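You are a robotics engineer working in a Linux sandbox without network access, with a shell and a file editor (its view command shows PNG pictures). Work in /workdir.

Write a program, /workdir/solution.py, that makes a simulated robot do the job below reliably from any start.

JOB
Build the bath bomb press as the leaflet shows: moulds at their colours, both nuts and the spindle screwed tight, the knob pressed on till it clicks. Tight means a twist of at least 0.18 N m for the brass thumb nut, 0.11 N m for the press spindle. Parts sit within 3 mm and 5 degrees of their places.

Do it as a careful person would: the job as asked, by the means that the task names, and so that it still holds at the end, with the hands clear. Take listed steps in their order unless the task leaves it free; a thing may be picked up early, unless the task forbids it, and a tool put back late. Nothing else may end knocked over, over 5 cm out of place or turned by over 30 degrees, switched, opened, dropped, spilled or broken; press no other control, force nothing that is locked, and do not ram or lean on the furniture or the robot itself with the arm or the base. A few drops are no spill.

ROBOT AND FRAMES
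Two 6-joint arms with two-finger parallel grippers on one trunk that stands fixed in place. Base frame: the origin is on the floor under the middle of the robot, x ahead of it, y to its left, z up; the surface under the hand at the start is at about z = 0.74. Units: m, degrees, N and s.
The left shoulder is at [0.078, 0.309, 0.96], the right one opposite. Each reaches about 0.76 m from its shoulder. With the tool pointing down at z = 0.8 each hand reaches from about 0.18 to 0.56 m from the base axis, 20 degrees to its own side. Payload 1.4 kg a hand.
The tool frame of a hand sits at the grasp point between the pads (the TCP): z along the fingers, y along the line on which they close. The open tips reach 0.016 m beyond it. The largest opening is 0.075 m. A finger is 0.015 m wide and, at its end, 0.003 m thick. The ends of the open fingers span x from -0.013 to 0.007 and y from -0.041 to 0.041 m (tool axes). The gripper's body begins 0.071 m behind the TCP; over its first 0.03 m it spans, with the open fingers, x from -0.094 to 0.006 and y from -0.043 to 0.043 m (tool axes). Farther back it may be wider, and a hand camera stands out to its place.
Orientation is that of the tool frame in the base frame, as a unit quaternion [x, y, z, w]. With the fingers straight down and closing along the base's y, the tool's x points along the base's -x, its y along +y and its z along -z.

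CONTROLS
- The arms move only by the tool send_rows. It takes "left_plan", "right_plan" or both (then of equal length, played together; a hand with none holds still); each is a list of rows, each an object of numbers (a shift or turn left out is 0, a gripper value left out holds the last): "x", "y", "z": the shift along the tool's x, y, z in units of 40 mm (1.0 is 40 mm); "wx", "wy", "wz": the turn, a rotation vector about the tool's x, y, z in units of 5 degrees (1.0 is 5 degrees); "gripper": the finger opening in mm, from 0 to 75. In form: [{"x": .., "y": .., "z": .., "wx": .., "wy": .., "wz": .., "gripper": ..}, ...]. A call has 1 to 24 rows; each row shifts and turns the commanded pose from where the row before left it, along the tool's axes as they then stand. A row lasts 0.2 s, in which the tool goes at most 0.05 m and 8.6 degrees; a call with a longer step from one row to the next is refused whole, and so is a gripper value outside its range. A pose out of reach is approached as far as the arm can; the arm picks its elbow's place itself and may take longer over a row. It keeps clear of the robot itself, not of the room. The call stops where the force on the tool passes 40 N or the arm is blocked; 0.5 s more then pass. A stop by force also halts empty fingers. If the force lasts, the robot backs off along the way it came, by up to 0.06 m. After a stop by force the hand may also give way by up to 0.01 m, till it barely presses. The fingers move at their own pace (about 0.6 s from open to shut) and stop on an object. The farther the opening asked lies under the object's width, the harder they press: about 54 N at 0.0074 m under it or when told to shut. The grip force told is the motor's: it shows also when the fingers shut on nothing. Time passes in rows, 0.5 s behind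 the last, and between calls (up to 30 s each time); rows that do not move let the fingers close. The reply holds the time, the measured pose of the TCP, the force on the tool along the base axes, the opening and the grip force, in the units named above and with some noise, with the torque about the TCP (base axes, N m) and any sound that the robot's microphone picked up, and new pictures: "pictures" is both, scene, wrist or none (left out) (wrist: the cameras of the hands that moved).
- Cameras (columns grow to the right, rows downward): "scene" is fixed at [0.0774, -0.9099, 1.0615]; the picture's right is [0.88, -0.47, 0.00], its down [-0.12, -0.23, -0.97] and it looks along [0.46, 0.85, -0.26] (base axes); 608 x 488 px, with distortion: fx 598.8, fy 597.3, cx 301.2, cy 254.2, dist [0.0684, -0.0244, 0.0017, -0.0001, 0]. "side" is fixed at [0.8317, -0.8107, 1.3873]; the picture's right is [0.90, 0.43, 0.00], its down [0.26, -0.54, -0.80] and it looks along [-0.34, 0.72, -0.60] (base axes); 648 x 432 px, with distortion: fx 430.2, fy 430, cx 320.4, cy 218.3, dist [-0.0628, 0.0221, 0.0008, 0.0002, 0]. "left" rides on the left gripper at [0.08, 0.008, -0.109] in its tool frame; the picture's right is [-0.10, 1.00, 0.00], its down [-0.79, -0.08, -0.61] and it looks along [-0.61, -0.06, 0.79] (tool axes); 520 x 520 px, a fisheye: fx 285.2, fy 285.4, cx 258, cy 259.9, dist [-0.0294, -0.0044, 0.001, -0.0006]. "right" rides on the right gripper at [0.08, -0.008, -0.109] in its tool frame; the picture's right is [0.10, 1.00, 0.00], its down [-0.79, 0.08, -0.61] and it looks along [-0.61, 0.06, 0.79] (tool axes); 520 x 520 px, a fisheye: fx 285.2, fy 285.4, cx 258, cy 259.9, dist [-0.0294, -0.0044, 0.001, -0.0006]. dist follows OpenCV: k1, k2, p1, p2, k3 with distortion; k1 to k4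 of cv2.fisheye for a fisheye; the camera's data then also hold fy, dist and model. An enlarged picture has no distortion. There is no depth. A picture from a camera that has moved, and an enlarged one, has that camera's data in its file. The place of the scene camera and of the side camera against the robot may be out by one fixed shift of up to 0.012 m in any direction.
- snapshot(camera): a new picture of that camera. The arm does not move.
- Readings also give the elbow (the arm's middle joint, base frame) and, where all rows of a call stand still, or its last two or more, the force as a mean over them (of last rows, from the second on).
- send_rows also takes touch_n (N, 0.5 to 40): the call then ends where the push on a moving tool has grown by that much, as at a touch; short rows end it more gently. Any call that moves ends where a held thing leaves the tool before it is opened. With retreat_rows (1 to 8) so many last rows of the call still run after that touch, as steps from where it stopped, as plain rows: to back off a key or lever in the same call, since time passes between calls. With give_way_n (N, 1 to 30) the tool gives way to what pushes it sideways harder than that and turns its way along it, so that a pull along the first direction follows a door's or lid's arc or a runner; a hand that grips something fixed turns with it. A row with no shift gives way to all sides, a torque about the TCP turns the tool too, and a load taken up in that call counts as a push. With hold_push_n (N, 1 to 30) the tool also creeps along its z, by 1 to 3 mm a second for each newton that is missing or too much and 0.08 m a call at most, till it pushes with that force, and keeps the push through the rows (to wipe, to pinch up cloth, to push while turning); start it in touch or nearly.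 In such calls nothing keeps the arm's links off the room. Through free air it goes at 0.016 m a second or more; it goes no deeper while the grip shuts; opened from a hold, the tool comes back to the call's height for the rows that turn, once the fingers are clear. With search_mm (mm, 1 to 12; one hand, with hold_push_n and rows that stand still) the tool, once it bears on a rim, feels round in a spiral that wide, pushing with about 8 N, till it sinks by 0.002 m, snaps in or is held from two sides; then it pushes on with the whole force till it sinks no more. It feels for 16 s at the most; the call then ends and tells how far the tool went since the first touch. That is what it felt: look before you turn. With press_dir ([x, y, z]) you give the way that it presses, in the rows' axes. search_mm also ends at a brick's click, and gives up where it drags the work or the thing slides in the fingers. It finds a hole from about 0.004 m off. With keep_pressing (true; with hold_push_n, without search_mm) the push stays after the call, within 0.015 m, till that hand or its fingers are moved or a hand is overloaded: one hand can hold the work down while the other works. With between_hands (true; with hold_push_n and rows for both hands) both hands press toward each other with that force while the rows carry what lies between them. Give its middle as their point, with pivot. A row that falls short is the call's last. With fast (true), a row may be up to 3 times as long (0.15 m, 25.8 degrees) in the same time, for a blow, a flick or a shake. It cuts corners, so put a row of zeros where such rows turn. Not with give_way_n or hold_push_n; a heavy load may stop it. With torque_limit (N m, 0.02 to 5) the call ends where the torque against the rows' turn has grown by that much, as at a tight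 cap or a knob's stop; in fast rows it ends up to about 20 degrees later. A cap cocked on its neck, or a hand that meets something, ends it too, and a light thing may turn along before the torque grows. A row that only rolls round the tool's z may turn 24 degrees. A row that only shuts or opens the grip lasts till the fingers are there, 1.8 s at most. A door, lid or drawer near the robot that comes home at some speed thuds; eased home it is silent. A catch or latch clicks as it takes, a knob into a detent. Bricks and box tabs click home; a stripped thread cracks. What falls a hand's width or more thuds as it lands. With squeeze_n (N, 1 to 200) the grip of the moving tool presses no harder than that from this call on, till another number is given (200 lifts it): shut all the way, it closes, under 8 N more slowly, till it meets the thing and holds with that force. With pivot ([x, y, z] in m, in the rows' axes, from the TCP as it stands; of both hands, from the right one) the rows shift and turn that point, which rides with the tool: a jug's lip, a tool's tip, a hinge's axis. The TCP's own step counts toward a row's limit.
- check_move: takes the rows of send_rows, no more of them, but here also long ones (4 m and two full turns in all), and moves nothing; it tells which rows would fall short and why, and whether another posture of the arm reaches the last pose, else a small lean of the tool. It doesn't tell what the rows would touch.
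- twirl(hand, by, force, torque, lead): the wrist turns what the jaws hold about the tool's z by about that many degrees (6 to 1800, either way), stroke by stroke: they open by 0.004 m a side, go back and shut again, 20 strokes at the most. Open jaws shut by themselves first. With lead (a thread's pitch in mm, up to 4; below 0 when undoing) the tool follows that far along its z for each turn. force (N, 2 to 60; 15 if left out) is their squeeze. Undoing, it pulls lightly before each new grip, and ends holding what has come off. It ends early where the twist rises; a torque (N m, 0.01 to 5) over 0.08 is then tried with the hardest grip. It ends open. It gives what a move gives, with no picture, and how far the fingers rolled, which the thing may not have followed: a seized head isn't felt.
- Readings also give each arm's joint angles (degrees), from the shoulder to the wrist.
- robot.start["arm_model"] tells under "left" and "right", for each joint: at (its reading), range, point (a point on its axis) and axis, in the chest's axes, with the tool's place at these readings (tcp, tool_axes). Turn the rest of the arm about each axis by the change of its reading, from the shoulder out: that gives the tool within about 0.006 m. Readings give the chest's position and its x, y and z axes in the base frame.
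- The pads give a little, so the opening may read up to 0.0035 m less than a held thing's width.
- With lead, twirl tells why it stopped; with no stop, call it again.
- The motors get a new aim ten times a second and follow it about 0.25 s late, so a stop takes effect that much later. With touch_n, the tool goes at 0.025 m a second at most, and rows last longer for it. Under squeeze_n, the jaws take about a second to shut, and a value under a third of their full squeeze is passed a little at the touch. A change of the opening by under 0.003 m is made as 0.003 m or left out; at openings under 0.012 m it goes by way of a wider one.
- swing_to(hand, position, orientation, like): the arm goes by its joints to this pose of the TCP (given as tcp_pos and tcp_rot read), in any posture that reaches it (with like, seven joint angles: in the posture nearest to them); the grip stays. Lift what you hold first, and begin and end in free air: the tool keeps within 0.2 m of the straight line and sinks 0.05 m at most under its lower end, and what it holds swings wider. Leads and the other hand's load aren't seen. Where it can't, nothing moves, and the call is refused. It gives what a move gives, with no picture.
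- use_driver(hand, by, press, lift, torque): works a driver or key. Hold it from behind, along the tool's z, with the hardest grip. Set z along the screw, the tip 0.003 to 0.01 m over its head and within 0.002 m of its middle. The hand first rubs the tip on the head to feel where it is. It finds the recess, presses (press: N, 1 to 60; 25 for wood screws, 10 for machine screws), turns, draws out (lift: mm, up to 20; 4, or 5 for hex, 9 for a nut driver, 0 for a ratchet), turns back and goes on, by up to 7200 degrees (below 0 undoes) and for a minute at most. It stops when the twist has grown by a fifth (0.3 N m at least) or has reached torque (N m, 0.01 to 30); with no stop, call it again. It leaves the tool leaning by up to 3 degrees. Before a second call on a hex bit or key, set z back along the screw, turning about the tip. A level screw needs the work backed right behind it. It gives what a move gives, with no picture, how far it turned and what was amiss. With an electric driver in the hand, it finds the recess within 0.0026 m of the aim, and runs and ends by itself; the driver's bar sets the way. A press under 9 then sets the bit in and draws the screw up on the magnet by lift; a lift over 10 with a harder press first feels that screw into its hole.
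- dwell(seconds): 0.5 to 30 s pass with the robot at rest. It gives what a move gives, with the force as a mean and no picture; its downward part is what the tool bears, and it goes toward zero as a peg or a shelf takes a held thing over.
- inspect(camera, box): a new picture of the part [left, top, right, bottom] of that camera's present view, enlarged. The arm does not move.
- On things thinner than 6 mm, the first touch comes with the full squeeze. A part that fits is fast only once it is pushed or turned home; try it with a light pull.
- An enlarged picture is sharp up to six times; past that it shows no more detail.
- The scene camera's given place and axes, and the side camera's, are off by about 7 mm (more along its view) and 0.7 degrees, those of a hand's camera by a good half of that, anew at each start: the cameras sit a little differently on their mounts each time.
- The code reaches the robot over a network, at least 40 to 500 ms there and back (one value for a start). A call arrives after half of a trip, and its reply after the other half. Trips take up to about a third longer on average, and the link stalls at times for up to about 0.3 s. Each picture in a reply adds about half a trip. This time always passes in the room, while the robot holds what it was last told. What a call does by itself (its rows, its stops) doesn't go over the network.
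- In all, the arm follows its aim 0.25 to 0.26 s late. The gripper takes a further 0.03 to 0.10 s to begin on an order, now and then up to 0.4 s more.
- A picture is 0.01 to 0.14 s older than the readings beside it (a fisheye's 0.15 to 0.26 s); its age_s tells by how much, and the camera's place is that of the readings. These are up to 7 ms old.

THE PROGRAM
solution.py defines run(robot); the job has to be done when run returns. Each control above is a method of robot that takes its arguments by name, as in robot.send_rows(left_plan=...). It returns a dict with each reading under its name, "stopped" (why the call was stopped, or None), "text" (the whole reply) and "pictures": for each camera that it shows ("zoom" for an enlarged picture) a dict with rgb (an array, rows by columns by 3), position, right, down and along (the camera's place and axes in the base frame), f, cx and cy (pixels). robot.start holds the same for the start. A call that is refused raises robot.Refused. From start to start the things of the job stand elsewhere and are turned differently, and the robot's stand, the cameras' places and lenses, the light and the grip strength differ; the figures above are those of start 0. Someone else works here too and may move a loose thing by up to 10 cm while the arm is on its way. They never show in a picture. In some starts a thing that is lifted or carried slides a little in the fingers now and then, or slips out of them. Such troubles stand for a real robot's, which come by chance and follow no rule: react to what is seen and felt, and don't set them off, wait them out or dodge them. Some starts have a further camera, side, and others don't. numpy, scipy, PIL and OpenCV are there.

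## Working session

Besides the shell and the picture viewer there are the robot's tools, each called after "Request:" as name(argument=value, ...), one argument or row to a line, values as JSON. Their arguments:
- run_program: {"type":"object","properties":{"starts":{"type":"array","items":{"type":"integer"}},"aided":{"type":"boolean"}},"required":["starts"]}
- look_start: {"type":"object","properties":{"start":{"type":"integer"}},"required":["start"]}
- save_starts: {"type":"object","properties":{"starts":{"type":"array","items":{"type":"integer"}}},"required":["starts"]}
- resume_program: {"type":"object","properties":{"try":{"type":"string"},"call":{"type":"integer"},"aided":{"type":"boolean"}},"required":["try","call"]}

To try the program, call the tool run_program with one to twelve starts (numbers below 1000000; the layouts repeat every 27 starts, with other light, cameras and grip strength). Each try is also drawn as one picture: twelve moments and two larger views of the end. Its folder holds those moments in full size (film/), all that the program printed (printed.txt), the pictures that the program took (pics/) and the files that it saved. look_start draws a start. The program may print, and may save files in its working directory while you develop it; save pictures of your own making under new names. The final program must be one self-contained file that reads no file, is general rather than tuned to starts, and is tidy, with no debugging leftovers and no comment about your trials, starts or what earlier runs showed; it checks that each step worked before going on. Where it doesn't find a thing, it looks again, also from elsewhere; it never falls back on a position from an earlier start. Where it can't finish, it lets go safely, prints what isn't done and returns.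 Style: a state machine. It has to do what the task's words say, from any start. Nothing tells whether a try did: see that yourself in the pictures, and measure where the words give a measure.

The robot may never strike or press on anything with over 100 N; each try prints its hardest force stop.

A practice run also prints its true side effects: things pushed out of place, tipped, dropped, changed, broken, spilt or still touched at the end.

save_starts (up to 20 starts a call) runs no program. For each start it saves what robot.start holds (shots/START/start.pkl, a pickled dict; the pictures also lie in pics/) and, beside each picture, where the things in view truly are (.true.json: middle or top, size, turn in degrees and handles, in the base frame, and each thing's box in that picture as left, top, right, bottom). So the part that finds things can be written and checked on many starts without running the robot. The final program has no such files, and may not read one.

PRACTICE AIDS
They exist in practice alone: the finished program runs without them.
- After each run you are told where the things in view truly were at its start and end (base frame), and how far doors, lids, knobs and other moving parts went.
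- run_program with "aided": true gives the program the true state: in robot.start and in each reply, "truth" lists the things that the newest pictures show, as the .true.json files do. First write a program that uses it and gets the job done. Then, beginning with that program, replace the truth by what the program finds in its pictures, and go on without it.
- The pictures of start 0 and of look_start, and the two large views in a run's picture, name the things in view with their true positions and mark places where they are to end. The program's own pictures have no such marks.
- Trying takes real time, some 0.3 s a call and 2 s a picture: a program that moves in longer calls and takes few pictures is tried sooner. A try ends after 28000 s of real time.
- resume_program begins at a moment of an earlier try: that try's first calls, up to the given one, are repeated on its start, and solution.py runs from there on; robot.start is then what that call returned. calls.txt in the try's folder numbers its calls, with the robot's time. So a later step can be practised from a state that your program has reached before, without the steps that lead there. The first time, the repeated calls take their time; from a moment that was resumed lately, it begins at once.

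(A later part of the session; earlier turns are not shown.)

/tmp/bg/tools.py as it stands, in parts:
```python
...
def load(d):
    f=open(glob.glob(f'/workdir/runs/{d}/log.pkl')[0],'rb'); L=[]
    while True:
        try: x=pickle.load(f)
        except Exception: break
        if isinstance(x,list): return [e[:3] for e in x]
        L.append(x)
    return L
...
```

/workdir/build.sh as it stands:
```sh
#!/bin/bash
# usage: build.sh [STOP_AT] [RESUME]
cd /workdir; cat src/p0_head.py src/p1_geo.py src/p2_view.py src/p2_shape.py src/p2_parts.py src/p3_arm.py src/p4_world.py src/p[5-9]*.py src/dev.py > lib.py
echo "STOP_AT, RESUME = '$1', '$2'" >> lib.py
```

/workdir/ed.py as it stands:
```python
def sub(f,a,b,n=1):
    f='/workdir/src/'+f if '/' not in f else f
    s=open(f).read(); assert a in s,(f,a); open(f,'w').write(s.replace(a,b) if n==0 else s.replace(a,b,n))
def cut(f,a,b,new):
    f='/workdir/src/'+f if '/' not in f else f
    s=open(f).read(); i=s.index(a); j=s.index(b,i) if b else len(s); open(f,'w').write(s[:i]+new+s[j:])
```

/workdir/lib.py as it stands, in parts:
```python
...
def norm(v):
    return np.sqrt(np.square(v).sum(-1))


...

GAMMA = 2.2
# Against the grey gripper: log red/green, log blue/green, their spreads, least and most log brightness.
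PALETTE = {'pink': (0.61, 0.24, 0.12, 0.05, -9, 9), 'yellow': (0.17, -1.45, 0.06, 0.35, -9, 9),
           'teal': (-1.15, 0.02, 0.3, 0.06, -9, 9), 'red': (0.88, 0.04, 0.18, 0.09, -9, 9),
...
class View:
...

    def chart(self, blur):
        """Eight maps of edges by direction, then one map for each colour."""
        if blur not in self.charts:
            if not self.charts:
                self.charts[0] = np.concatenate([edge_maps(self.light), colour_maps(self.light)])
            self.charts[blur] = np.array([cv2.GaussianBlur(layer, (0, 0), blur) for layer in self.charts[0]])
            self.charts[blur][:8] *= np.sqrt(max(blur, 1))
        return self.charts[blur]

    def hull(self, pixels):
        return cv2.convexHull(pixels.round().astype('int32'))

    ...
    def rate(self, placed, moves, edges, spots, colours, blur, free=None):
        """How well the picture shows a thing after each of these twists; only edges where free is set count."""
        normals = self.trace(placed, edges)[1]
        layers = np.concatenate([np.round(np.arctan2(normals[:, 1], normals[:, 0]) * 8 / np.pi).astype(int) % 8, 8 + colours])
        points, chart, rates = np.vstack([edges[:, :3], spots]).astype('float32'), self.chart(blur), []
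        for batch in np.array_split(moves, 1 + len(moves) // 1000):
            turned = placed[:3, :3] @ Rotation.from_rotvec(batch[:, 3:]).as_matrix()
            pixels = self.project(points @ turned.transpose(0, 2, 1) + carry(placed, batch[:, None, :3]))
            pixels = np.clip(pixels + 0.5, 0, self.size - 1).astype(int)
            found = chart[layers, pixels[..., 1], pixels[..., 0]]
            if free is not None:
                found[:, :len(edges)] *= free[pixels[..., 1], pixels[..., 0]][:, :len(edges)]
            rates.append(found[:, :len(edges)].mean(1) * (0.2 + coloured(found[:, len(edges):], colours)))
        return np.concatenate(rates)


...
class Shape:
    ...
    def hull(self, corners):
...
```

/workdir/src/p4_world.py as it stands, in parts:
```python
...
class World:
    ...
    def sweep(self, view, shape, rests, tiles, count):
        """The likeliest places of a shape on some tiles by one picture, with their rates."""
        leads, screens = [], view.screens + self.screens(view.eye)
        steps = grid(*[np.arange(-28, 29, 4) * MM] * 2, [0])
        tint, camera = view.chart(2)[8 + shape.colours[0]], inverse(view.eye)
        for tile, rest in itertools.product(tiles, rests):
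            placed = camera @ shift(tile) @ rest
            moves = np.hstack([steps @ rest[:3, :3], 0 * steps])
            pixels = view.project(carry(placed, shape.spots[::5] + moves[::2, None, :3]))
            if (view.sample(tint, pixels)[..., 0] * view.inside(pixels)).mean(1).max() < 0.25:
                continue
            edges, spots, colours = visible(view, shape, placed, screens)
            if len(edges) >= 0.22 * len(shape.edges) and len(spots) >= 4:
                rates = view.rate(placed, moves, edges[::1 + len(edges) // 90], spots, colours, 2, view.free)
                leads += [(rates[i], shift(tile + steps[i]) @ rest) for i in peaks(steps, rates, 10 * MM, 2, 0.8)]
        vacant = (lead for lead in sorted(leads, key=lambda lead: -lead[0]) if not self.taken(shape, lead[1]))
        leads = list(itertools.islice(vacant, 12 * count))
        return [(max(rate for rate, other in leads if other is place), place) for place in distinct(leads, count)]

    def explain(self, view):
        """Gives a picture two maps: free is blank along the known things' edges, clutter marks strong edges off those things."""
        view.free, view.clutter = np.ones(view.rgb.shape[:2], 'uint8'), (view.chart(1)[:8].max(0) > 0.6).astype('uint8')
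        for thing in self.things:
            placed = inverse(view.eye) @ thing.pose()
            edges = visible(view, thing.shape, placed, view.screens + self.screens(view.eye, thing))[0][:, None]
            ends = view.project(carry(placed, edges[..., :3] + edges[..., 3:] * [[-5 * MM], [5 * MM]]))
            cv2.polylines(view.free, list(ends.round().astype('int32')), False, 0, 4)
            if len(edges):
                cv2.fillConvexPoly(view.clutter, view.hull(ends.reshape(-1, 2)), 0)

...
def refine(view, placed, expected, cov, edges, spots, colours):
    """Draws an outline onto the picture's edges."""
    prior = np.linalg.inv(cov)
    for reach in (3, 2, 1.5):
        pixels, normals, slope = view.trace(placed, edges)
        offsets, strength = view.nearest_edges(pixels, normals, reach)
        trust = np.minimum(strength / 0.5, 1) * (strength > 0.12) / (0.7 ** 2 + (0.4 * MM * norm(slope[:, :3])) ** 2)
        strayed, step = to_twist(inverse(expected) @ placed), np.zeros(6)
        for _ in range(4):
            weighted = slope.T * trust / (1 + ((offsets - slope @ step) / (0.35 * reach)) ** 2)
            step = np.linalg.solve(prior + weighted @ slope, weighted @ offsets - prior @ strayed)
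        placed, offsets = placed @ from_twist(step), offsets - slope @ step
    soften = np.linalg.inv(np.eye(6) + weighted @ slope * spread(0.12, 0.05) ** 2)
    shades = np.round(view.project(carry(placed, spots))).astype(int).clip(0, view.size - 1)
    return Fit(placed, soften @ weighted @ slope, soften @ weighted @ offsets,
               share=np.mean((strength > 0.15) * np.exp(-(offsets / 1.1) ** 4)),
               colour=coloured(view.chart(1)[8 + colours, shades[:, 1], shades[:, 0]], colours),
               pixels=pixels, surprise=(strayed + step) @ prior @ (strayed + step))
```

Request:
run_program(
  starts=[152,153,155,156],
)

```text
start 152: the program ran to its end; ended at 1453 s after 668 calls; force stops 0; side effects: none; picture: runs/033_start152/film.png
truly, at the start (base frame, m): press base middle [0.475, -0.079, 0.81], turned -87.0 degrees; pink lower mould middle [0.461, 0.166, 0.759], turned -90.0 degrees; mould sleeve middle [0.627, 0.349, 0.77], turned -103.0 degrees; pink upper mould middle [0.545, 0.25, 0.762], turned -90.0 degrees; yellow lower mould middle [0.461, 0.334, 0.759], turned -90.0 degrees; mould sleeve middle [0.629, 0.25, 0.77], turned -90.0 degrees; yellow upper mould middle [0.545, 0.166, 0.762], turned -90.0 degrees; teal lower mould middle [0.461, 0.25, 0.759], turned -90.0 degrees; mould sleeve middle [0.642, 0.168, 0.77], turned -61.0 degrees; teal upper mould middle [0.493, 0.416, 0.758], turned 24.0 degrees; wide press plate middle [0.59, -0.07, 0.761], turned -90.0 degrees; red head bar middle [0.657, -0.07, 0.763], turned -90.0 degrees; stop tube middle [0.557, -0.303, 0.775], turned -89.0 degrees; stop tube middle [0.558, -0.363, 0.775], turned -89.0 degrees; brass thumb nut middle [0.477, -0.299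, 0.751], turned -89.0 degrees; brass thumb nut middle [0.507, -0.351, 0.751], turned -129.0 degrees
truly, at the end (base frame, m): press base middle [0.29, -0.001, 0.81], turned -90.0 degrees; pink lower mould middle [0.296, 0.077, 0.769], turned -54.0 degrees; mould sleeve middle [0.297, 0.077, 0.786], turned 158.0 degrees; pink upper mould middle [0.297, 0.078, 0.804], turned -69.0 degrees; yellow lower mould middle [0.296, -0.002, 0.769], turned -179.0 degrees; mould sleeve middle [0.295, -0.001, 0.786], turned -150.0 degrees; yellow upper mould middle [0.295, -0.002, 0.804], turned -34.0 degrees; teal lower mould middle [0.296, -0.078, 0.769], turned -60.0 degrees; mould sleeve middle [0.296, -0.079, 0.786], turned -102.0 degrees; teal upper mould middle [0.296, -0.079, 0.804], turned 39.0 degrees; wide press plate middle [0.296, 0.0, 0.828], turned -90.0 degrees; red head bar middle [0.296, 0.0, 0.862], turned 90.0 degrees; stop tube middle [0.296, -0.138, 0.791], turned 100.0 degrees; stop tube middle [0.295, 0.136, 0.791], turned -16.0 degrees; brass thumb nut middle [0.296, -0.138, 0.877], turned 34.0 degrees; brass thumb nut middle [0.296, 0.136, 0.877], turned -46.0 degrees
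Trouble with the plate: the plate does not sit in its place
The press is built.

start 153: the program ran to its end; ended at 1665 s after 813 calls; force stops 0; side effects: none; picture: runs/033_start153/film.png
truly, at the start (base frame, m): press base middle [0.475, -0.062, 0.81], turned -87.0 degrees; pink lower mould middle [0.461, 0.166, 0.759], turned -90.0 degrees; mould sleeve middle [0.64, 0.416, 0.766], turned 166.0 degrees; pink upper mould middle [0.538, 0.259, 0.762], turned -169.0 degrees; yellow lower mould middle [0.461, 0.334, 0.759], turned -90.0 degrees; mould sleeve middle [0.629, 0.25, 0.77], turned -90.0 degrees; yellow upper mould middle [0.554, 0.179, 0.762], turned 8.0 degrees; teal lower mould middle [0.461, 0.25, 0.759], turned -90.0 degrees; mould sleeve middle [0.629, 0.166, 0.77], turned -90.0 degrees; teal upper mould middle [0.531, 0.417, 0.758], turned 170.0 degrees; wide press plate middle [0.59, -0.07, 0.761], turned -90.0 degrees; red head bar middle [0.657, -0.07, 0.763], turned -90.0 degrees; stop tube middle [0.56, -0.3, 0.775], turned -90.0 degrees; stop tube middle [0.477, -0.458, 0.775], turned -99.0 degrees; brass thumb nut middle [0.48, -0.295, 0.751], turned -90.0 degrees; brass thumb nut middle [0.48, -0.387, 0.751], turned 112.0 degrees
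truly, at the end (base frame, m): press base middle [0.292, -0.001, 0.81], turned -90.0 degrees; pink lower mould middle [0.297, 0.078, 0.769], turned -84.0 degrees; mould sleeve middle [0.297, 0.078, 0.786], turned 67.0 degrees; pink upper mould middle [0.297, 0.078, 0.804], turned -153.0 degrees; yellow lower mould middle [0.297, -0.001, 0.769], turned 171.0 degrees; mould sleeve middle [0.296, -0.001, 0.786], turned 59.0 degrees; yellow upper mould middle [0.297, -0.002, 0.804], turned -132.0 degrees; teal lower mould middle [0.298, -0.078, 0.769], turned -74.0 degrees; mould sleeve middle [0.298, -0.078, 0.786], turned -176.0 degrees; teal upper mould middle [0.298, -0.078, 0.804], turned -114.0 degrees; wide press plate middle [0.297, 0.0, 0.828], turned 90.0 degrees; red head bar middle [0.297, -0.001, 0.862], turned 90.0 degrees; stop tube middle [0.297, -0.137, 0.791], turned -53.0 degrees; stop tube middle [0.298, 0.136, 0.791], turned -2.0 degrees; brass thumb nut middle [0.297, -0.138, 0.877], turned 21.0 degrees; brass thumb nut middle [0.298, 0.136, 0.877], turned -10.0 degrees
Trouble with the sleeve: the sleeve is not where it was
Trouble with the plate: the plate is not where it was
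Trouble with the plate: the plate is not where it was
Trouble with the plate: the plate sticks
Trouble with the bar: the bar is not where it was
Trouble with the bar: the bar is not where it was
Trouble with the bar: the bar is not where it was
The press is built.

start 155: the program ran to its end; ended at 1823 s after 757 calls; force stops 0; side effects: none; picture: runs/033_start155/film.png
truly, at the start (base frame, m): press base middle [0.467, -0.082, 0.81], turned -87.0 degrees; pink lower mould middle [0.461, 0.166, 0.759], turned -90.0 degrees; mould sleeve middle [0.555, 0.419, 0.766], turned 122.0 degrees; pink upper mould middle [0.545, 0.25, 0.762], turned -90.0 degrees; yellow lower mould middle [0.461, 0.334, 0.759], turned -90.0 degrees; mould sleeve middle [0.628, 0.314, 0.77], turned 36.0 degrees; yellow upper mould middle [0.545, 0.166, 0.762], turned -90.0 degrees; teal lower mould middle [0.461, 0.25, 0.759], turned -90.0 degrees; mould sleeve middle [0.629, 0.166, 0.77], turned -90.0 degrees; teal upper mould middle [0.545, 0.334, 0.762], turned -90.0 degrees; wide press plate middle [0.59, -0.07, 0.761], turned -90.0 degrees; red head bar middle [0.657, -0.07, 0.763], turned -90.0 degrees; stop tube middle [0.56, -0.3, 0.775], turned -90.0 degrees; stop tube middle [0.586, -0.342, 0.775], turned 104.0 degrees; brass thumb nut middle [0.48, -0.295, 0.751], turned -90.0 degrees; brass thumb nut middle [0.48, -0.355, 0.751], turned -90.0 degrees
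truly, at the end (base frame, m): press base middle [0.293, -0.019, 0.81], turned -93.0 degrees; pink lower mould middle [0.302, 0.058, 0.769], turned -45.0 degrees; mould sleeve middle [0.302, 0.058, 0.786], turned 145.0 degrees; pink upper mould middle [0.302, 0.058, 0.804], turned -55.0 degrees; yellow lower mould middle [0.299, -0.019, 0.769], turned 141.0 degrees; mould sleeve middle [0.298, -0.019, 0.786], turned -37.0 degrees; yellow upper mould middle [0.298, -0.019, 0.804], turned -44.0 degrees; teal lower mould middle [0.296, -0.097, 0.769], turned -45.0 degrees; mould sleeve middle [0.296, -0.097, 0.786], turned -157.0 degrees; teal upper mould middle [0.296, -0.097, 0.804], turned -151.0 degrees; wide press plate middle [0.299, -0.018, 0.828], turned -93.0 degrees; red head bar middle [0.298, -0.02, 0.862], turned -93.0 degrees; stop tube middle [0.291, -0.156, 0.791], turned 103.0 degrees; stop tube middle [0.306, 0.118, 0.791], turned -165.0 degrees; brass thumb nut middle [0.292, -0.156, 0.877], turned 25.0 degrees; brass thumb nut middle [0.306, 0.118, 0.877], turned -76.0 degrees
Trouble with the pink lower mould: the pink lower mould is not where it was
Trouble with the plate: a part has slipped out of the fingers
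The press is built.

start 156: the program ran to its end; ended at 1622 s after 787 calls; force stops 0; side effects: none; picture: runs/033_start156/film.png
truly, at the start (base frame, m): press base middle [0.492, -0.062, 0.81], turned -90.0 degrees; pink lower mould middle [0.461, 0.166, 0.759], turned -90.0 degrees; mould sleeve middle [0.705, 0.372, 0.766], turned -42.0 degrees; pink upper mould middle [0.545, 0.25, 0.762], turned -90.0 degrees; yellow lower mould middle [0.461, 0.334, 0.759], turned -90.0 degrees; mould sleeve middle [0.636, 0.284, 0.77], turned -23.0 degrees; yellow upper mould middle [0.545, 0.166, 0.762], turned -90.0 degrees; teal lower mould middle [0.461, 0.25, 0.759], turned -90.0 degrees; mould sleeve middle [0.629, 0.166, 0.77], turned -90.0 degrees; teal upper mould middle [0.545, 0.419, 0.758], turned -18.0 degrees; wide press plate middle [0.59, -0.07, 0.761], turned -90.0 degrees; red head bar middle [0.657, -0.07, 0.763], turned -90.0 degrees; stop tube middle [0.56, -0.3, 0.775], turned -90.0 degrees; stop tube middle [0.565, -0.383, 0.775], turned 1.0 degrees; brass thumb nut middle [0.48, -0.295, 0.751], turned -90.0 degrees; brass thumb nut middle [0.48, -0.355, 0.751], turned -90.0 degrees
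truly, at the end (base frame, m): press base middle [0.285, 0.002, 0.81], turned -90.0 degrees; mould sleeve middle [0.29, 0.081, 0.786], turned 157.0 degrees; pink upper mould middle [0.291, 0.081, 0.804], turned -30.0 degrees; yellow lower mould middle [0.292, 0.003, 0.769], turned -145.0 degrees; mould sleeve middle [0.292, 0.003, 0.786], turned -135.0 degrees; yellow upper mould middle [0.292, 0.003, 0.804], turned -19.0 degrees; teal lower mould middle [0.292, -0.077, 0.769], turned -56.0 degrees; mould sleeve middle [0.293, -0.077, 0.786], turned -168.0 degrees; teal upper mould middle [0.292, -0.078, 0.804], turned 93.0 degrees; wide press plate middle [0.29, 0.003, 0.828], turned -90.0 degrees; red head bar middle [0.291, 0.002, 0.862], turned 90.0 degrees; stop tube middle [0.291, -0.135, 0.791], turned 106.0 degrees; stop tube middle [0.29, 0.139, 0.791], turned 84.0 degrees; brass thumb nut middle [0.292, -0.135, 0.877], turned 25.0 degrees; brass thumb nut middle [0.29, 0.139, 0.877], turned -45.0 degrees; press spindle middle [0.291, 0.002, 0.865], turned -94.0 degrees
Trouble with the pink lower mould: the pink lower mould does not go in
Trouble with the pink upper mould: the pink upper mould is not where it was
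The press is built.
```

```bash
cd /workdir; ls runs/033_start152/pics | tail -4; ls runs/033_start152/pics | wc -l; cat > last.py <<'E'
import sys,cv2,glob,numpy as np
ims=[]
for a in sys.argv[1:]:
    d='runs/'+a.replace(':','_start'); F=sorted(glob.glob(d+'/pics/*.png')+glob.glob(d+'/pics/*.jpg'),key=lambda f:int(f.split('/')[-1].split('_')[0]))
    for f in F[-1],sorted(glob.glob(d+'/film/*'))[-1]:
        im=cv2.imread(f); im=(255*np.clip(im/np.percentile(im,99),0,1)**0.8).astype('uint8')
        im=cv2.resize(im,(460,int(460*im.shape[0]/im.shape[1]))); im=cv2.copyMakeBorder(im,0,max(0,400-im.shape[0]),0,0,0)[:400]
        cv2.putText(im,a+' '+f.split('/')[-1],(5,20),0,0.6,(0,255,255),2); ims.append(im)
while len(ims)%4: ims.append(0*ims[0])
cv2.imwrite('v/a.png',np.vstack([np.hstack(ims[i:i+4]) for i in range(0,len(ims),4)]))
E
./py last.py 032:163 032:146 032:147 032:150 033:152 033:153 033:155 033:156
```

```text
707_right.json
707_right.png
718_right.json
718_right.png
518
```

View /workdir/v/a.png

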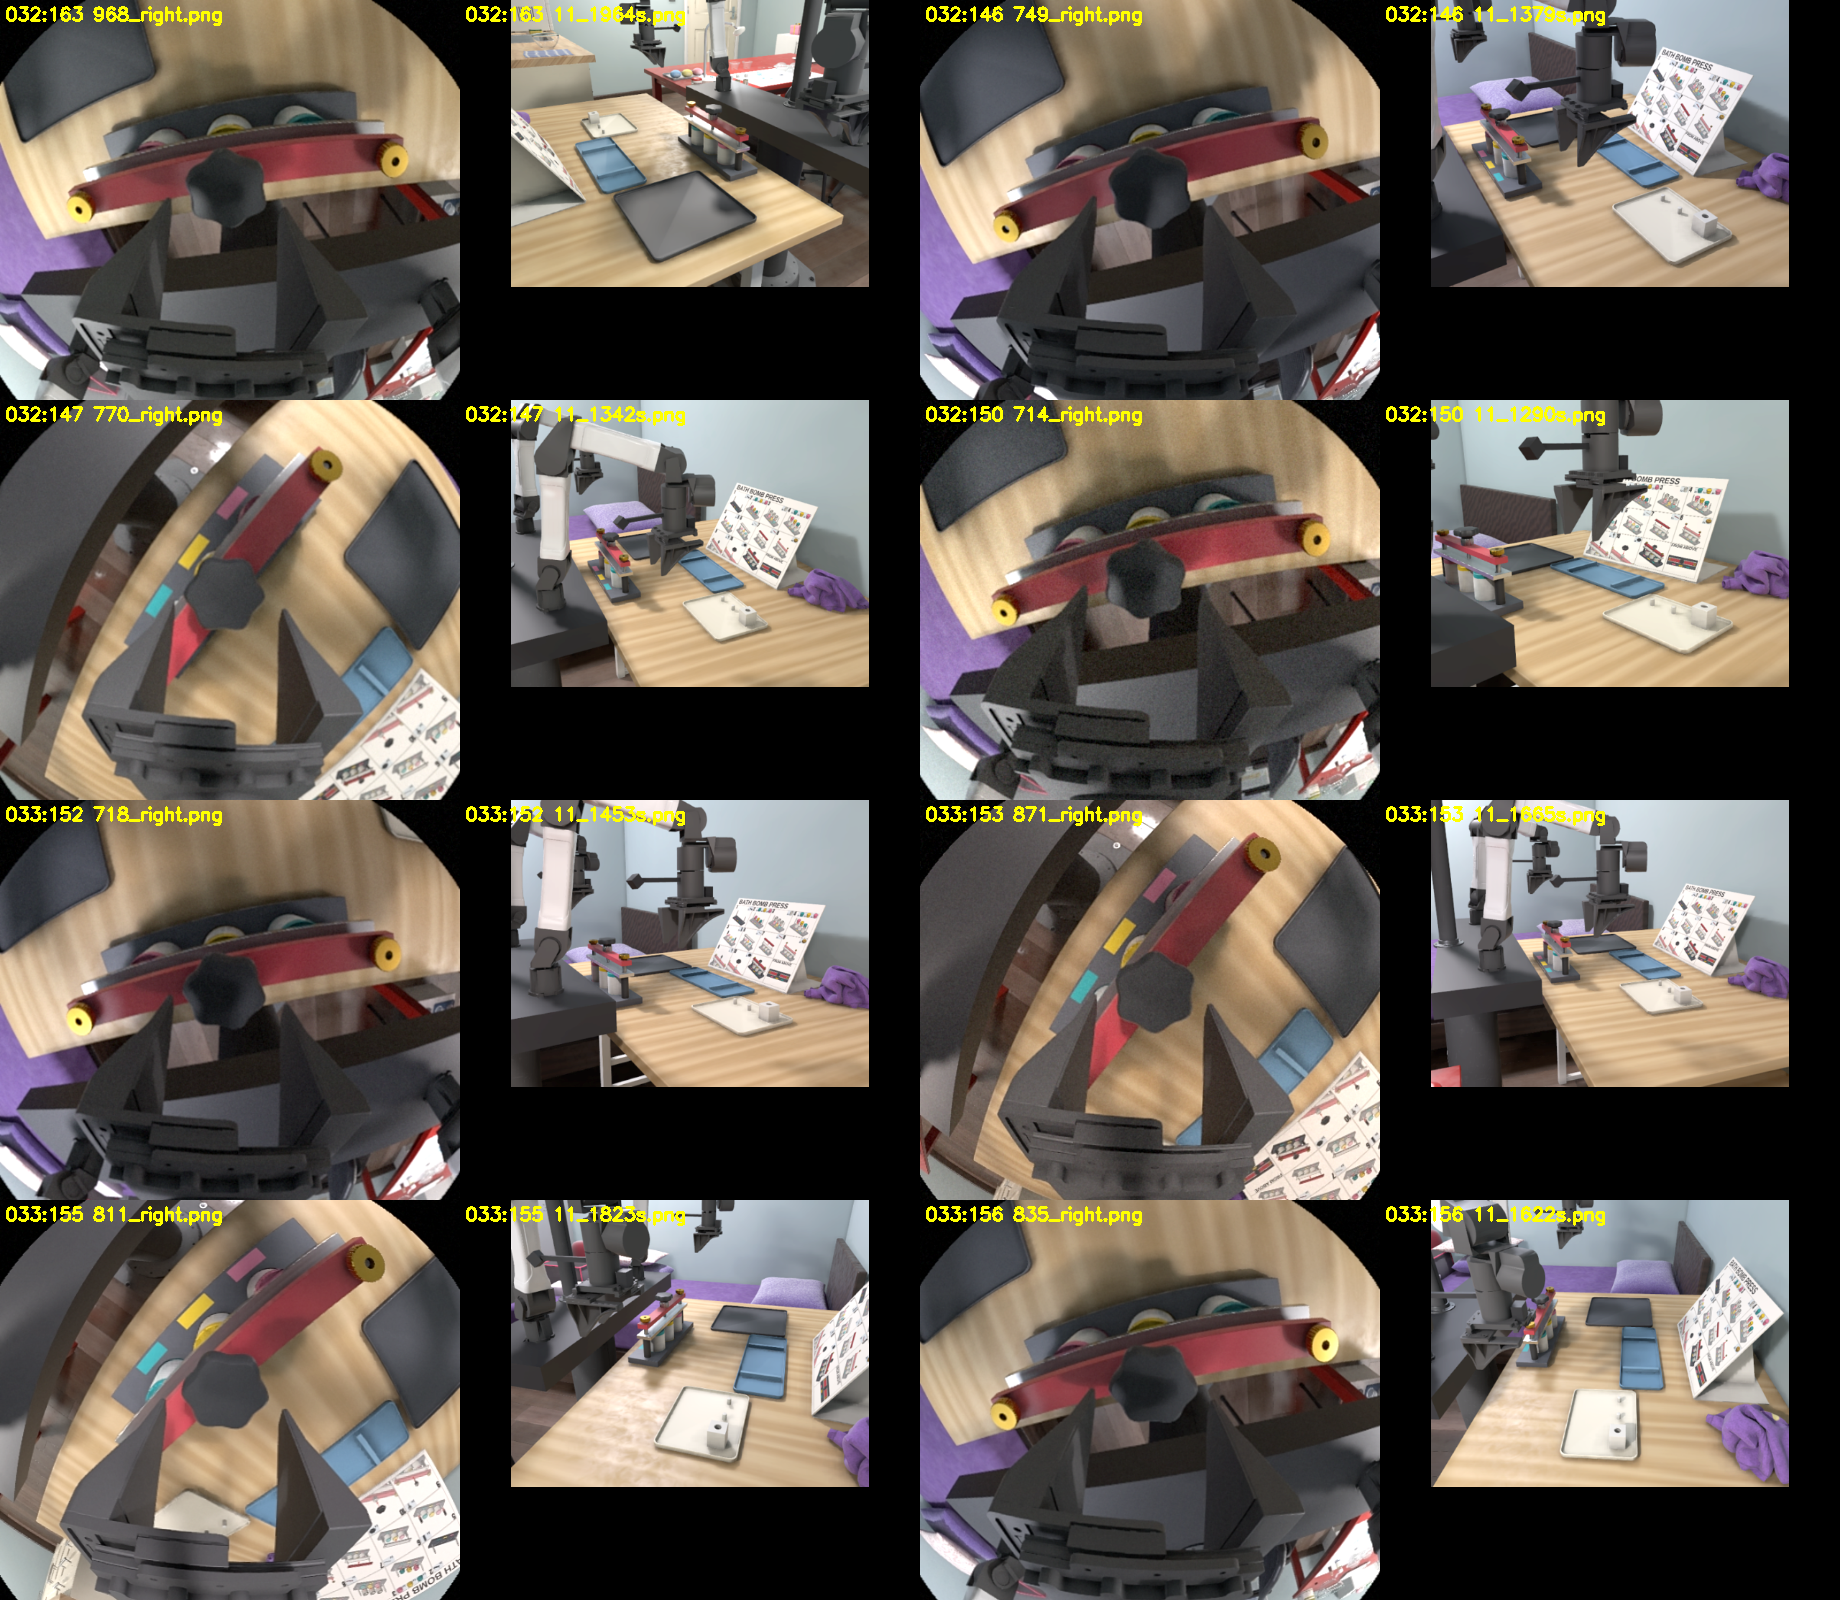

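```bash
cd /workdir && cat > sheet.py <<'E'
import sys,cv2,glob,numpy as np
d='runs/'+sys.argv[1].replace(':','_start'); a,b,n=map(int,sys.argv[2:5])
num=lambda f:int(f.split('/')[-1].split('_')[0])
F=[f for f in sorted(glob.glob(d+'/pics/*.png'),key=num) if a<=num(f)<=b][::n][:40]; ims=[]
for f in F:
    im=cv2.imread(f); im=(255*np.clip(im/np.percentile(im,99),0,1)**0.8).astype('uint8')[:440,40:480]; im=cv2.resize(im,(235,235),interpolation=cv2.INTER_AREA)
    cv2.putText(im,f.split('/')[-1][:5],(5,20),0,0.6,(0,255,255),2); ims.append(im)
while len(ims)%8: ims.append(0*ims[0])
cv2.imwrite('v/a.png',np.vstack([np.hstack(ims[i:i+8]) for i in range(0,len(ims),8)]))
E
./py sheet.py 033:153 395 600 2
```

```text
(no output)
```

View /workdir/v/a.png

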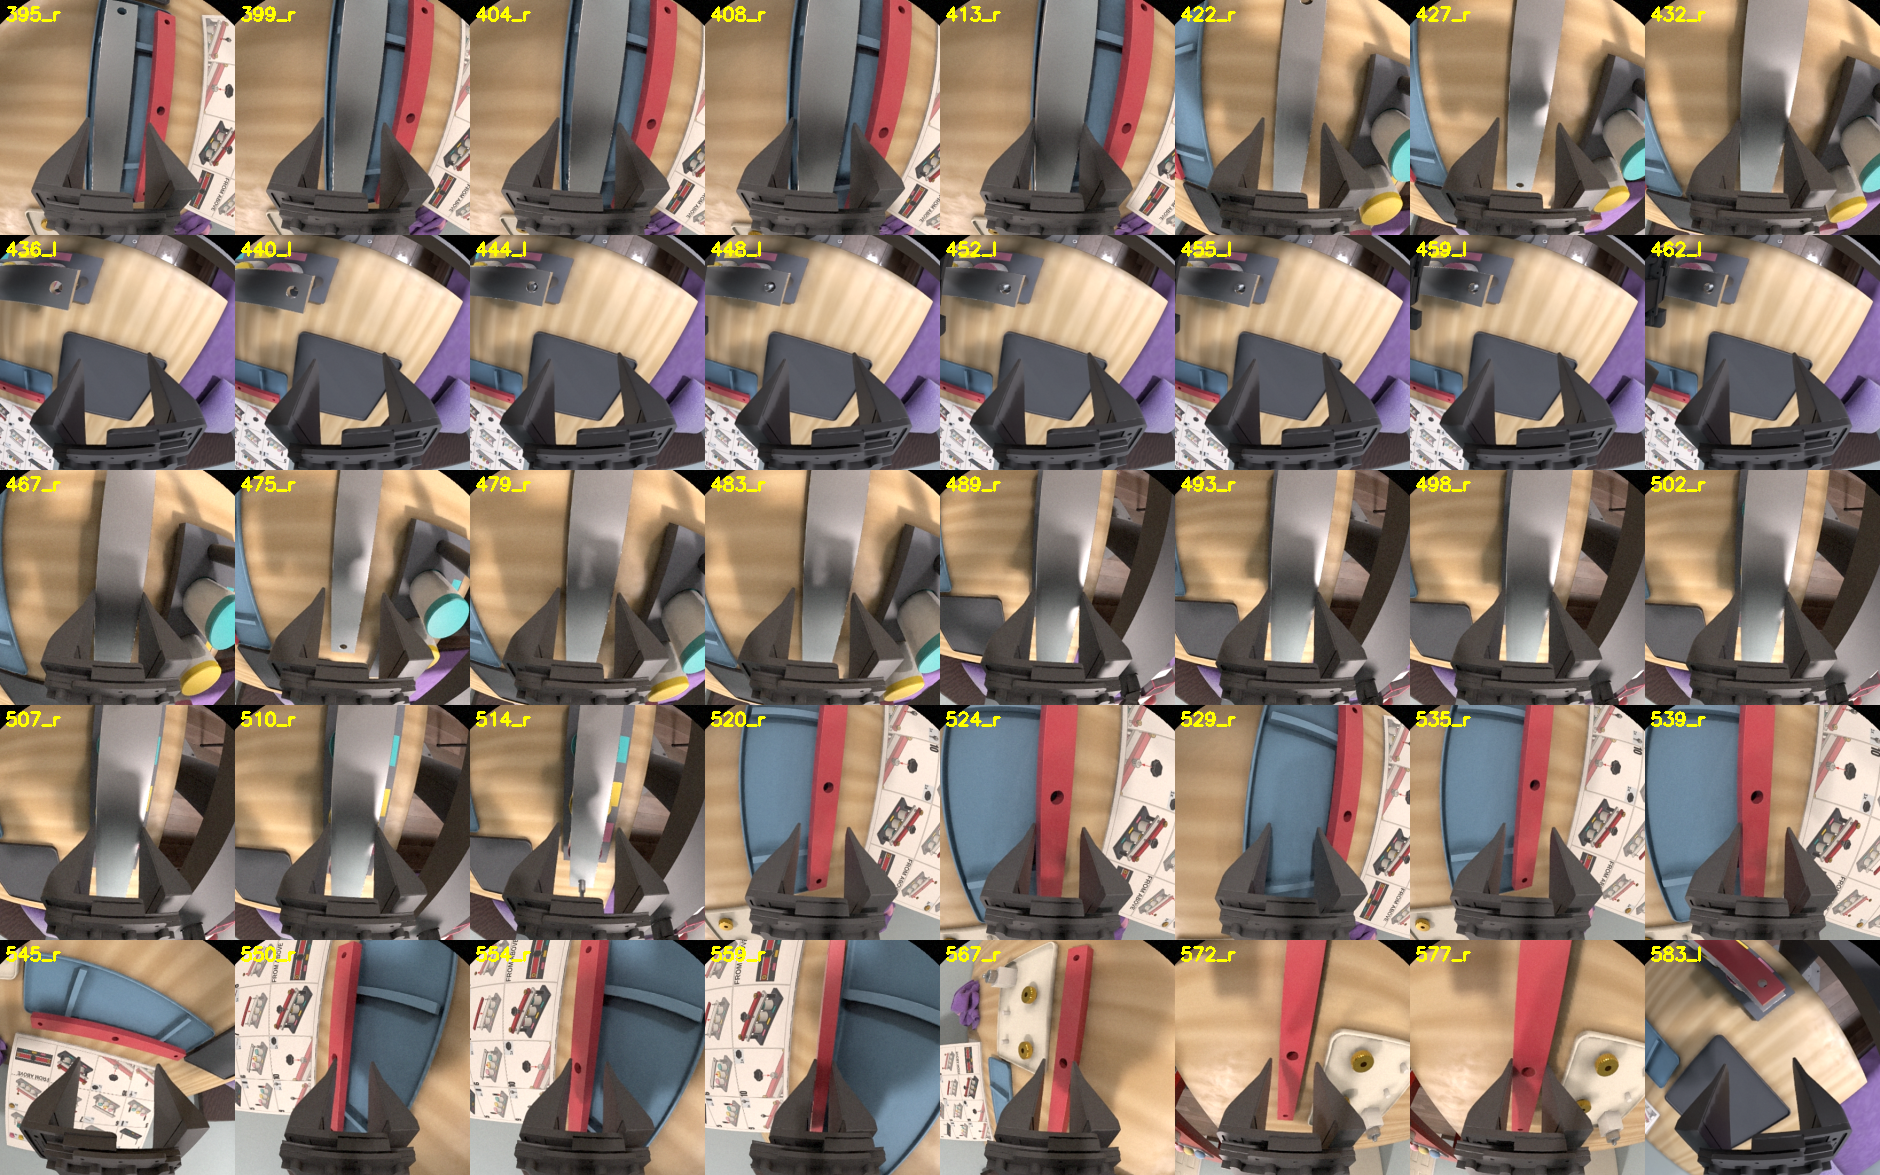

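```bash
cd /workdir && cmp solution.py bak/tidy_v9.py && echo unchanged; ./py -c "
import random
s=[random.SystemRandom().randrange(1000,1000000) for _ in range(4)]; print(s,[x%27 for x in s])"
```

```text
unchanged
[263255, 916953, 946148, 541446] [5, 6, 14, 15]
```

Request:
run_program(
  starts=[158,161,263255,916953,946148,541446],
)

```text
start 158: the simulator could not run this start; take another

start 161: the simulator could not run this start; take another

start 263255: the simulator could not run this start; take another

start 916953: the simulator could not run this start; take another

start 946148: the simulator could not run this start; take another

start 541446: the simulator could not run this start; take another
```

```bash
cd /workdir; ls -dlt runs/* | head -10; for d in runs/034*; do echo $d; ls $d; tail -3 $d/calls.txt $d/printed.txt; done 2>&1 | head -60; df -h /workdir /tmp; free -m; ps aux --sort=-%cpu | head -8 | cut -c1-200; cmp solution.py bak/tidy_v9.py && echo unchanged
```

```text
drwxr-xr-x 4 agent agent 4096 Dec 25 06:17 runs/034_start541446
drwxr-xr-x 4 agent agent 4096 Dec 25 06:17 runs/034_start916953
drwxr-xr-x 4 agent agent 4096 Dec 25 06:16 runs/034_start946148
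drwxr-xr-x 4 agent agent 4096 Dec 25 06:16 runs/034_start158
drwxr-xr-x 4 agent agent 4096 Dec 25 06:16 runs/034_start263255
drwxr-xr-x 4 agent agent 4096 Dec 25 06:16 runs/034_start161
drwxr-xr-x 4 agent agent 4096 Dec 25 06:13 runs/033_start155
drwxr-xr-x 4 agent agent 4096 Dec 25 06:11 runs/033_start153
drwxr-xr-x 4 agent agent 4096 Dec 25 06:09 runs/033_start156
drwxr-xr-x 4 agent agent 4096 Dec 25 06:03 runs/033_start152
runs/034_start158
pics
printed.txt
solution.py
tail: option used in invalid context -- 3
runs/034_start161
pics
printed.txt
solution.py
tail: option used in invalid context -- 3
runs/034_start263255
pics
printed.txt
solution.py
tail: option used in invalid context -- 3
runs/034_start541446
pics
printed.txt
solution.py
tail: option used in invalid context -- 3
runs/034_start916953
pics
printed.txt
solution.py
tail: option used in invalid context -- 3
runs/034_start946148
pics
printed.txt
solution.py
tail: option used in invalid context -- 3
Filesystem      Size  Used Avail Use% Mounted on
/dev/vda        252G   16G   66G  20% /
/dev/vda        252G   16G   66G  20% /
               total        used        free      shared  buff/cache   available
Mem:            3984         361        3647          13         200        3623
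Swap:              0           0           0
USER       PID %CPU %MEM    VSZ   RSS TTY      STAT START   TIME COMMAND
root     13752  1.1  0.0      0     0 ?        I    07:15   0:05 [kdamond.0]
root        51  0.5  0.0      0     0 ?        S    Dec24   7:05 [kswapd0]
root         1  0.4  0.3  67508 15180 ?        S<Ll Dec24   6:06 /process_api --firecracker-init --addr 0.0.0.0:2024 --max-ws-buffer-size 32768 --block-local-connections --log-vsock-port 5002 --contro
root     13294  0.3  0.0      0     0 ?        I    06:09   0:13 [kworker/0:0-virtio_vsock]
root     13488  0.3  0.0      0     0 ?        I    06:14   0:12 [kworker/1:2-cgroup_pidlist_destroy]
root       353  0.0  0.0      0     0 ?        I<   Dec24   0:30 [kworker/1:1H-kblockd]
unchanged
```

```bash
cd /workdir && for d in runs/034*; do echo "$d pics: $(ls $d/pics | wc -l) last: $(ls $d/pics | sort -n | tail -n 1) sol $(stat -c '%y' $d/solution.py | cut -c12-19) printed $(stat -c '%y' $d/printed.txt | cut -c12-19)"; ls -la $d | tail -n +2; cat $d/printed.txt | head -n 10; done
```

```text
runs/034_start158 pics: 32 last: 023_left.png sol 06:16:30 printed 06:16:30
drwxr-xr-x  4 agent agent   4096 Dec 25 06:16 .
drwxr-xr-x 87 agent agent   4096 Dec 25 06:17 ..
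drwxr-xr-x  2 agent agent   4096 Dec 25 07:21 .link
drwxr-xr-x  2 agent agent   4096 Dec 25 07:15 pics
-rw-r--r--  1 agent agent      0 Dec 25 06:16 printed.txt
-rw-r--r--  1 agent agent 109482 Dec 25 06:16 solution.py
runs/034_start161 pics: 32 last: 024_left.png sol 06:16:28 printed 06:16:28
drwxr-xr-x  4 agent agent   4096 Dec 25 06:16 .
drwxr-xr-x 87 agent agent   4096 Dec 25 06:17 ..
drwxr-xr-x  2 agent agent   4096 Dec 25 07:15 .link
drwxr-xr-x  2 agent agent   4096 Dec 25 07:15 pics
-rw-r--r--  1 agent agent      0 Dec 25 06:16 printed.txt
-rw-r--r--  1 agent agent 109482 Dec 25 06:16 solution.py
runs/034_start263255 pics: 32 last: 022_left.png sol 06:16:29 printed 06:16:30
drwxr-xr-x  4 agent agent   4096 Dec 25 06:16 .
drwxr-xr-x 87 agent agent   4096 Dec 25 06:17 ..
drwxr-xr-x  2 agent agent   4096 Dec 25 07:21 .link
drwxr-xr-x  2 agent agent   4096 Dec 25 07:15 pics
-rw-r--r--  1 agent agent      0 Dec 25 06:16 printed.txt
-rw-r--r--  1 agent agent 109482 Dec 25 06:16 solution.py
runs/034_start541446 pics: 16 last: 007_left.png sol 06:17:07 printed 06:17:08
drwxr-xr-x  4 agent agent   4096 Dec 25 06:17 .
drwxr-xr-x 87 agent agent   4096 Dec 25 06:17 ..
drwxr-xr-x  2 agent agent   4096 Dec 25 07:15 .link
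drwxr-xr-x  2 agent agent   4096 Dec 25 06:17 pics
-rw-r--r--  1 agent agent      0 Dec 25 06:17 printed.txt
-rw-r--r--  1 agent agent 109482 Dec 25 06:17 solution.py
runs/034_start916953 pics: 16 last: 008_left.png sol 06:17:07 printed 06:17:07
drwxr-xr-x  4 agent agent   4096 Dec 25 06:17 .
drwxr-xr-x 87 agent agent   4096 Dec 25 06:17 ..
drwxr-xr-x  2 agent agent   4096 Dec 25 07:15 .link
drwxr-xr-x  2 agent agent   4096 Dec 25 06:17 pics
-rw-r--r--  1 agent agent      0 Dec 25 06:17 printed.txt
-rw-r--r--  1 agent agent 109482 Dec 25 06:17 solution.py
runs/034_start946148 pics: 32 last: 022_left.png sol 06:16:30 printed 06:16:31
drwxr-xr-x  4 agent agent   4096 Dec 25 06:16 .
drwxr-xr-x 87 agent agent   4096 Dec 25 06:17 ..
drwxr-xr-x  2 agent agent   4096 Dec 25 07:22 .link
drwxr-xr-x  2 agent agent   4096 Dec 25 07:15 pics
-rw-r--r--  1 agent agent      0 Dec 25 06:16 printed.txt
-rw-r--r--  1 agent agent 109482 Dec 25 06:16 solution.py
```

```bash
cd /workdir && cp lib.py /tmp/lib_old.py && cat > e1.py <<'E'
from ed import *
cut('p2_view.py','    def chart(self, blur):','    def hull(self, pixels):','''    def chart(self, blur):
        """Eight maps of edges by direction, then one map for each colour; they are kept as bytes, to save memory."""
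        if blur not in self.charts:
            if blur > 1:
                layers, more = (layer.astype('float32') for layer in self.chart(1)), np.sqrt(blur ** 2 - 1)
            else:
                layers, more = (FULL * layer for maps in (edge_maps, colour_maps) for layer in maps(self.light)), 1
            self.charts[blur] = np.array([cv2.GaussianBlur(layer, (0, 0), more).round().astype('uint8') for layer in layers])
        return self.charts[blur]

''')
sub('p2_view.py','GAMMA = 2.2\n','GAMMA = 2.2\nFULL = np.float32(255)\n')
sub('p2_view.py','found = chart[layers, pixels[..., 1], pixels[..., 0]]\n','found = chart[layers, pixels[..., 1], pixels[..., 0]] / FULL\n')
sub('p2_view.py','        return np.concatenate(rates)\n','        return np.sqrt(blur) * np.concatenate(rates)\n')
sub('p4_world.py','view.chart(2)[8 + shape.colours[0]], inverse','view.chart(2)[8 + shape.colours[0]] / FULL, inverse')
sub('p4_world.py',"""        view.free, view.clutter = np.ones(view.rgb.shape[:2], 'uint8'), (view.chart(1)[:8].max(0) > 0.6).astype('uint8')
""","""        view.free = np.ones(view.rgb.shape[:2], 'uint8')
        view.clutter = (view.chart(1)[:8].max(0) > 0.6 * FULL).astype('uint8')
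""")
sub('p4_world.py','shades[:, 1], shades[:, 0]], colours)','shades[:, 1], shades[:, 0]] / FULL, colours)')
E
./py e1.py && ./build.sh && (./py t72.py 032:163 new & ./py t72.py 032:146 new; wait) && ./py - <<'E'
import pickle,numpy as np
for r in '032_start163','032_start146':
    A,B=(pickle.load(open(f'/tmp/sv_{r}_{k}.pkl','rb')) for k in('old','new'))
    print(r,len(A),len(B),[ (n[:6],round(min(np.linalg.norm((P-Q)[:3,3]) for m,Q in B if m==n)*1000,1)) for n,P in A])
E
```

```text
before 92 MB
032_start163 peak 284 MB; charts 122 [[1, 2.0, 4.0], [1, 2.0], [1, 2], [1, 2]] cpu 208 missing ['spindle']
before 92 MB
032_start146 peak 284 MB; charts 122 [[1, 2.0, 4.0], [1, 2.0], [1, 2], [1, 2]] cpu 206 missing ['spindle']
032_start163 20 20 [('base', np.float64(0.0)), ('teal l', np.float64(0.0)), ('yellow', np.float64(0.0)), ('pink l', np.float64(0.0)), ('sleeve', np.float64(0.0)), ('sleeve', np.float64(0.0)), ('sleeve', np.float64(0.0)), ('teal u', np.float64(0.0)), ('yellow', np.float64(0.0)), ('pink u', np.float64(0.0)), ('tube', np.float64(0.0)), ('nut', np.float64(0.0)), ('nut', np.float64(0.0)), ('knob', np.float64(0.0)), ('cream ', np.float64(0.0)), ('plate', np.float64(0.0)), ('bar', np.float64(0.0)), ('tube', np.float64(0.0)), ('blue t', np.float64(0.5)), ('black ', np.float64(0.0))]
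032_start146 20 20 [('base', np.float64(0.0)), ('teal l', np.float64(0.0)), ('yellow', np.float64(0.0)), ('pink l', np.float64(0.0)), ('sleeve', np.float64(0.0)), ('sleeve', np.float64(0.0)), ('sleeve', np.float64(0.0)), ('teal u', np.float64(0.0)), ('yellow', np.float64(0.0)), ('pink u', np.float64(0.0)), ('tube', np.float64(0.0)), ('tube', np.float64(0.0)), ('bar', np.float64(0.0)), ('nut', np.float64(0.0)), ('nut', np.float64(0.0)), ('knob', np.float64(0.0)), ('cream ', np.float64(0.0)), ('plate', np.float64(0.0)), ('blue t', np.float64(0.1)), ('black ', np.float64(0.0))]
```

```bash
cd /workdir && ./py final.py && cp tidy.py solution.py && ./py -c "import solution; print(solution.run)" && cp -r src bak/src_v10 && cp tidy.py bak/tidy_v10.py; diff bak/tidy_v9.py solution.py
```

```text
once: []
2260 lines; longest 129 over 130: []
<function run at 0x7f37a0b56c00>
100a101
> FULL = np.float32(255)
162c163
<         """Eight maps of edges by direction, then one map for each colour."""
---
>         """Eight maps of edges by direction, then one map for each colour; they are kept as bytes, to save memory."""
164,167c165,169
<             if not self.charts:
<                 self.charts[0] = np.concatenate([edge_maps(self.light), colour_maps(self.light)])
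<             self.charts[blur] = np.array([cv2.GaussianBlur(layer, (0, 0), blur) for layer in self.charts[0]])
<             self.charts[blur][:8] *= np.sqrt(max(blur, 1))
---
>             if blur > 1:
>                 layers, more = (layer.astype('float32') for layer in self.chart(1)), np.sqrt(blur ** 2 - 1)
>             else:
>                 layers, more = (FULL * layer for maps in (edge_maps, colour_maps) for layer in maps(self.light)), 1
>             self.charts[blur] = np.array([cv2.GaussianBlur(layer, (0, 0), more).round().astype('uint8') for layer in layers])
190c192
<             found = chart[layers, pixels[..., 1], pixels[..., 0]]
---
>             found = chart[layers, pixels[..., 1], pixels[..., 0]] / FULL
194c196
<         return np.concatenate(rates)
---
>         return np.sqrt(blur) * np.concatenate(rates)
976c978
<         tint, camera = view.chart(2)[8 + shape.colours[0]], inverse(view.eye)
---
>         tint, camera = view.chart(2)[8 + shape.colours[0]] / FULL, inverse(view.eye)
993c995,996
<         view.free, view.clutter = np.ones(view.rgb.shape[:2], 'uint8'), (view.chart(1)[:8].max(0) > 0.6).astype('uint8')
---
>         view.free = np.ones(view.rgb.shape[:2], 'uint8')
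>         view.clutter = (view.chart(1)[:8].max(0) > 0.6 * FULL).astype('uint8')
1137c1140
<                colour=coloured(view.chart(1)[8 + colours, shades[:, 1], shades[:, 0]], colours),
---
>                colour=coloured(view.chart(1)[8 + colours, shades[:, 1], shades[:, 0]] / FULL, colours),
```

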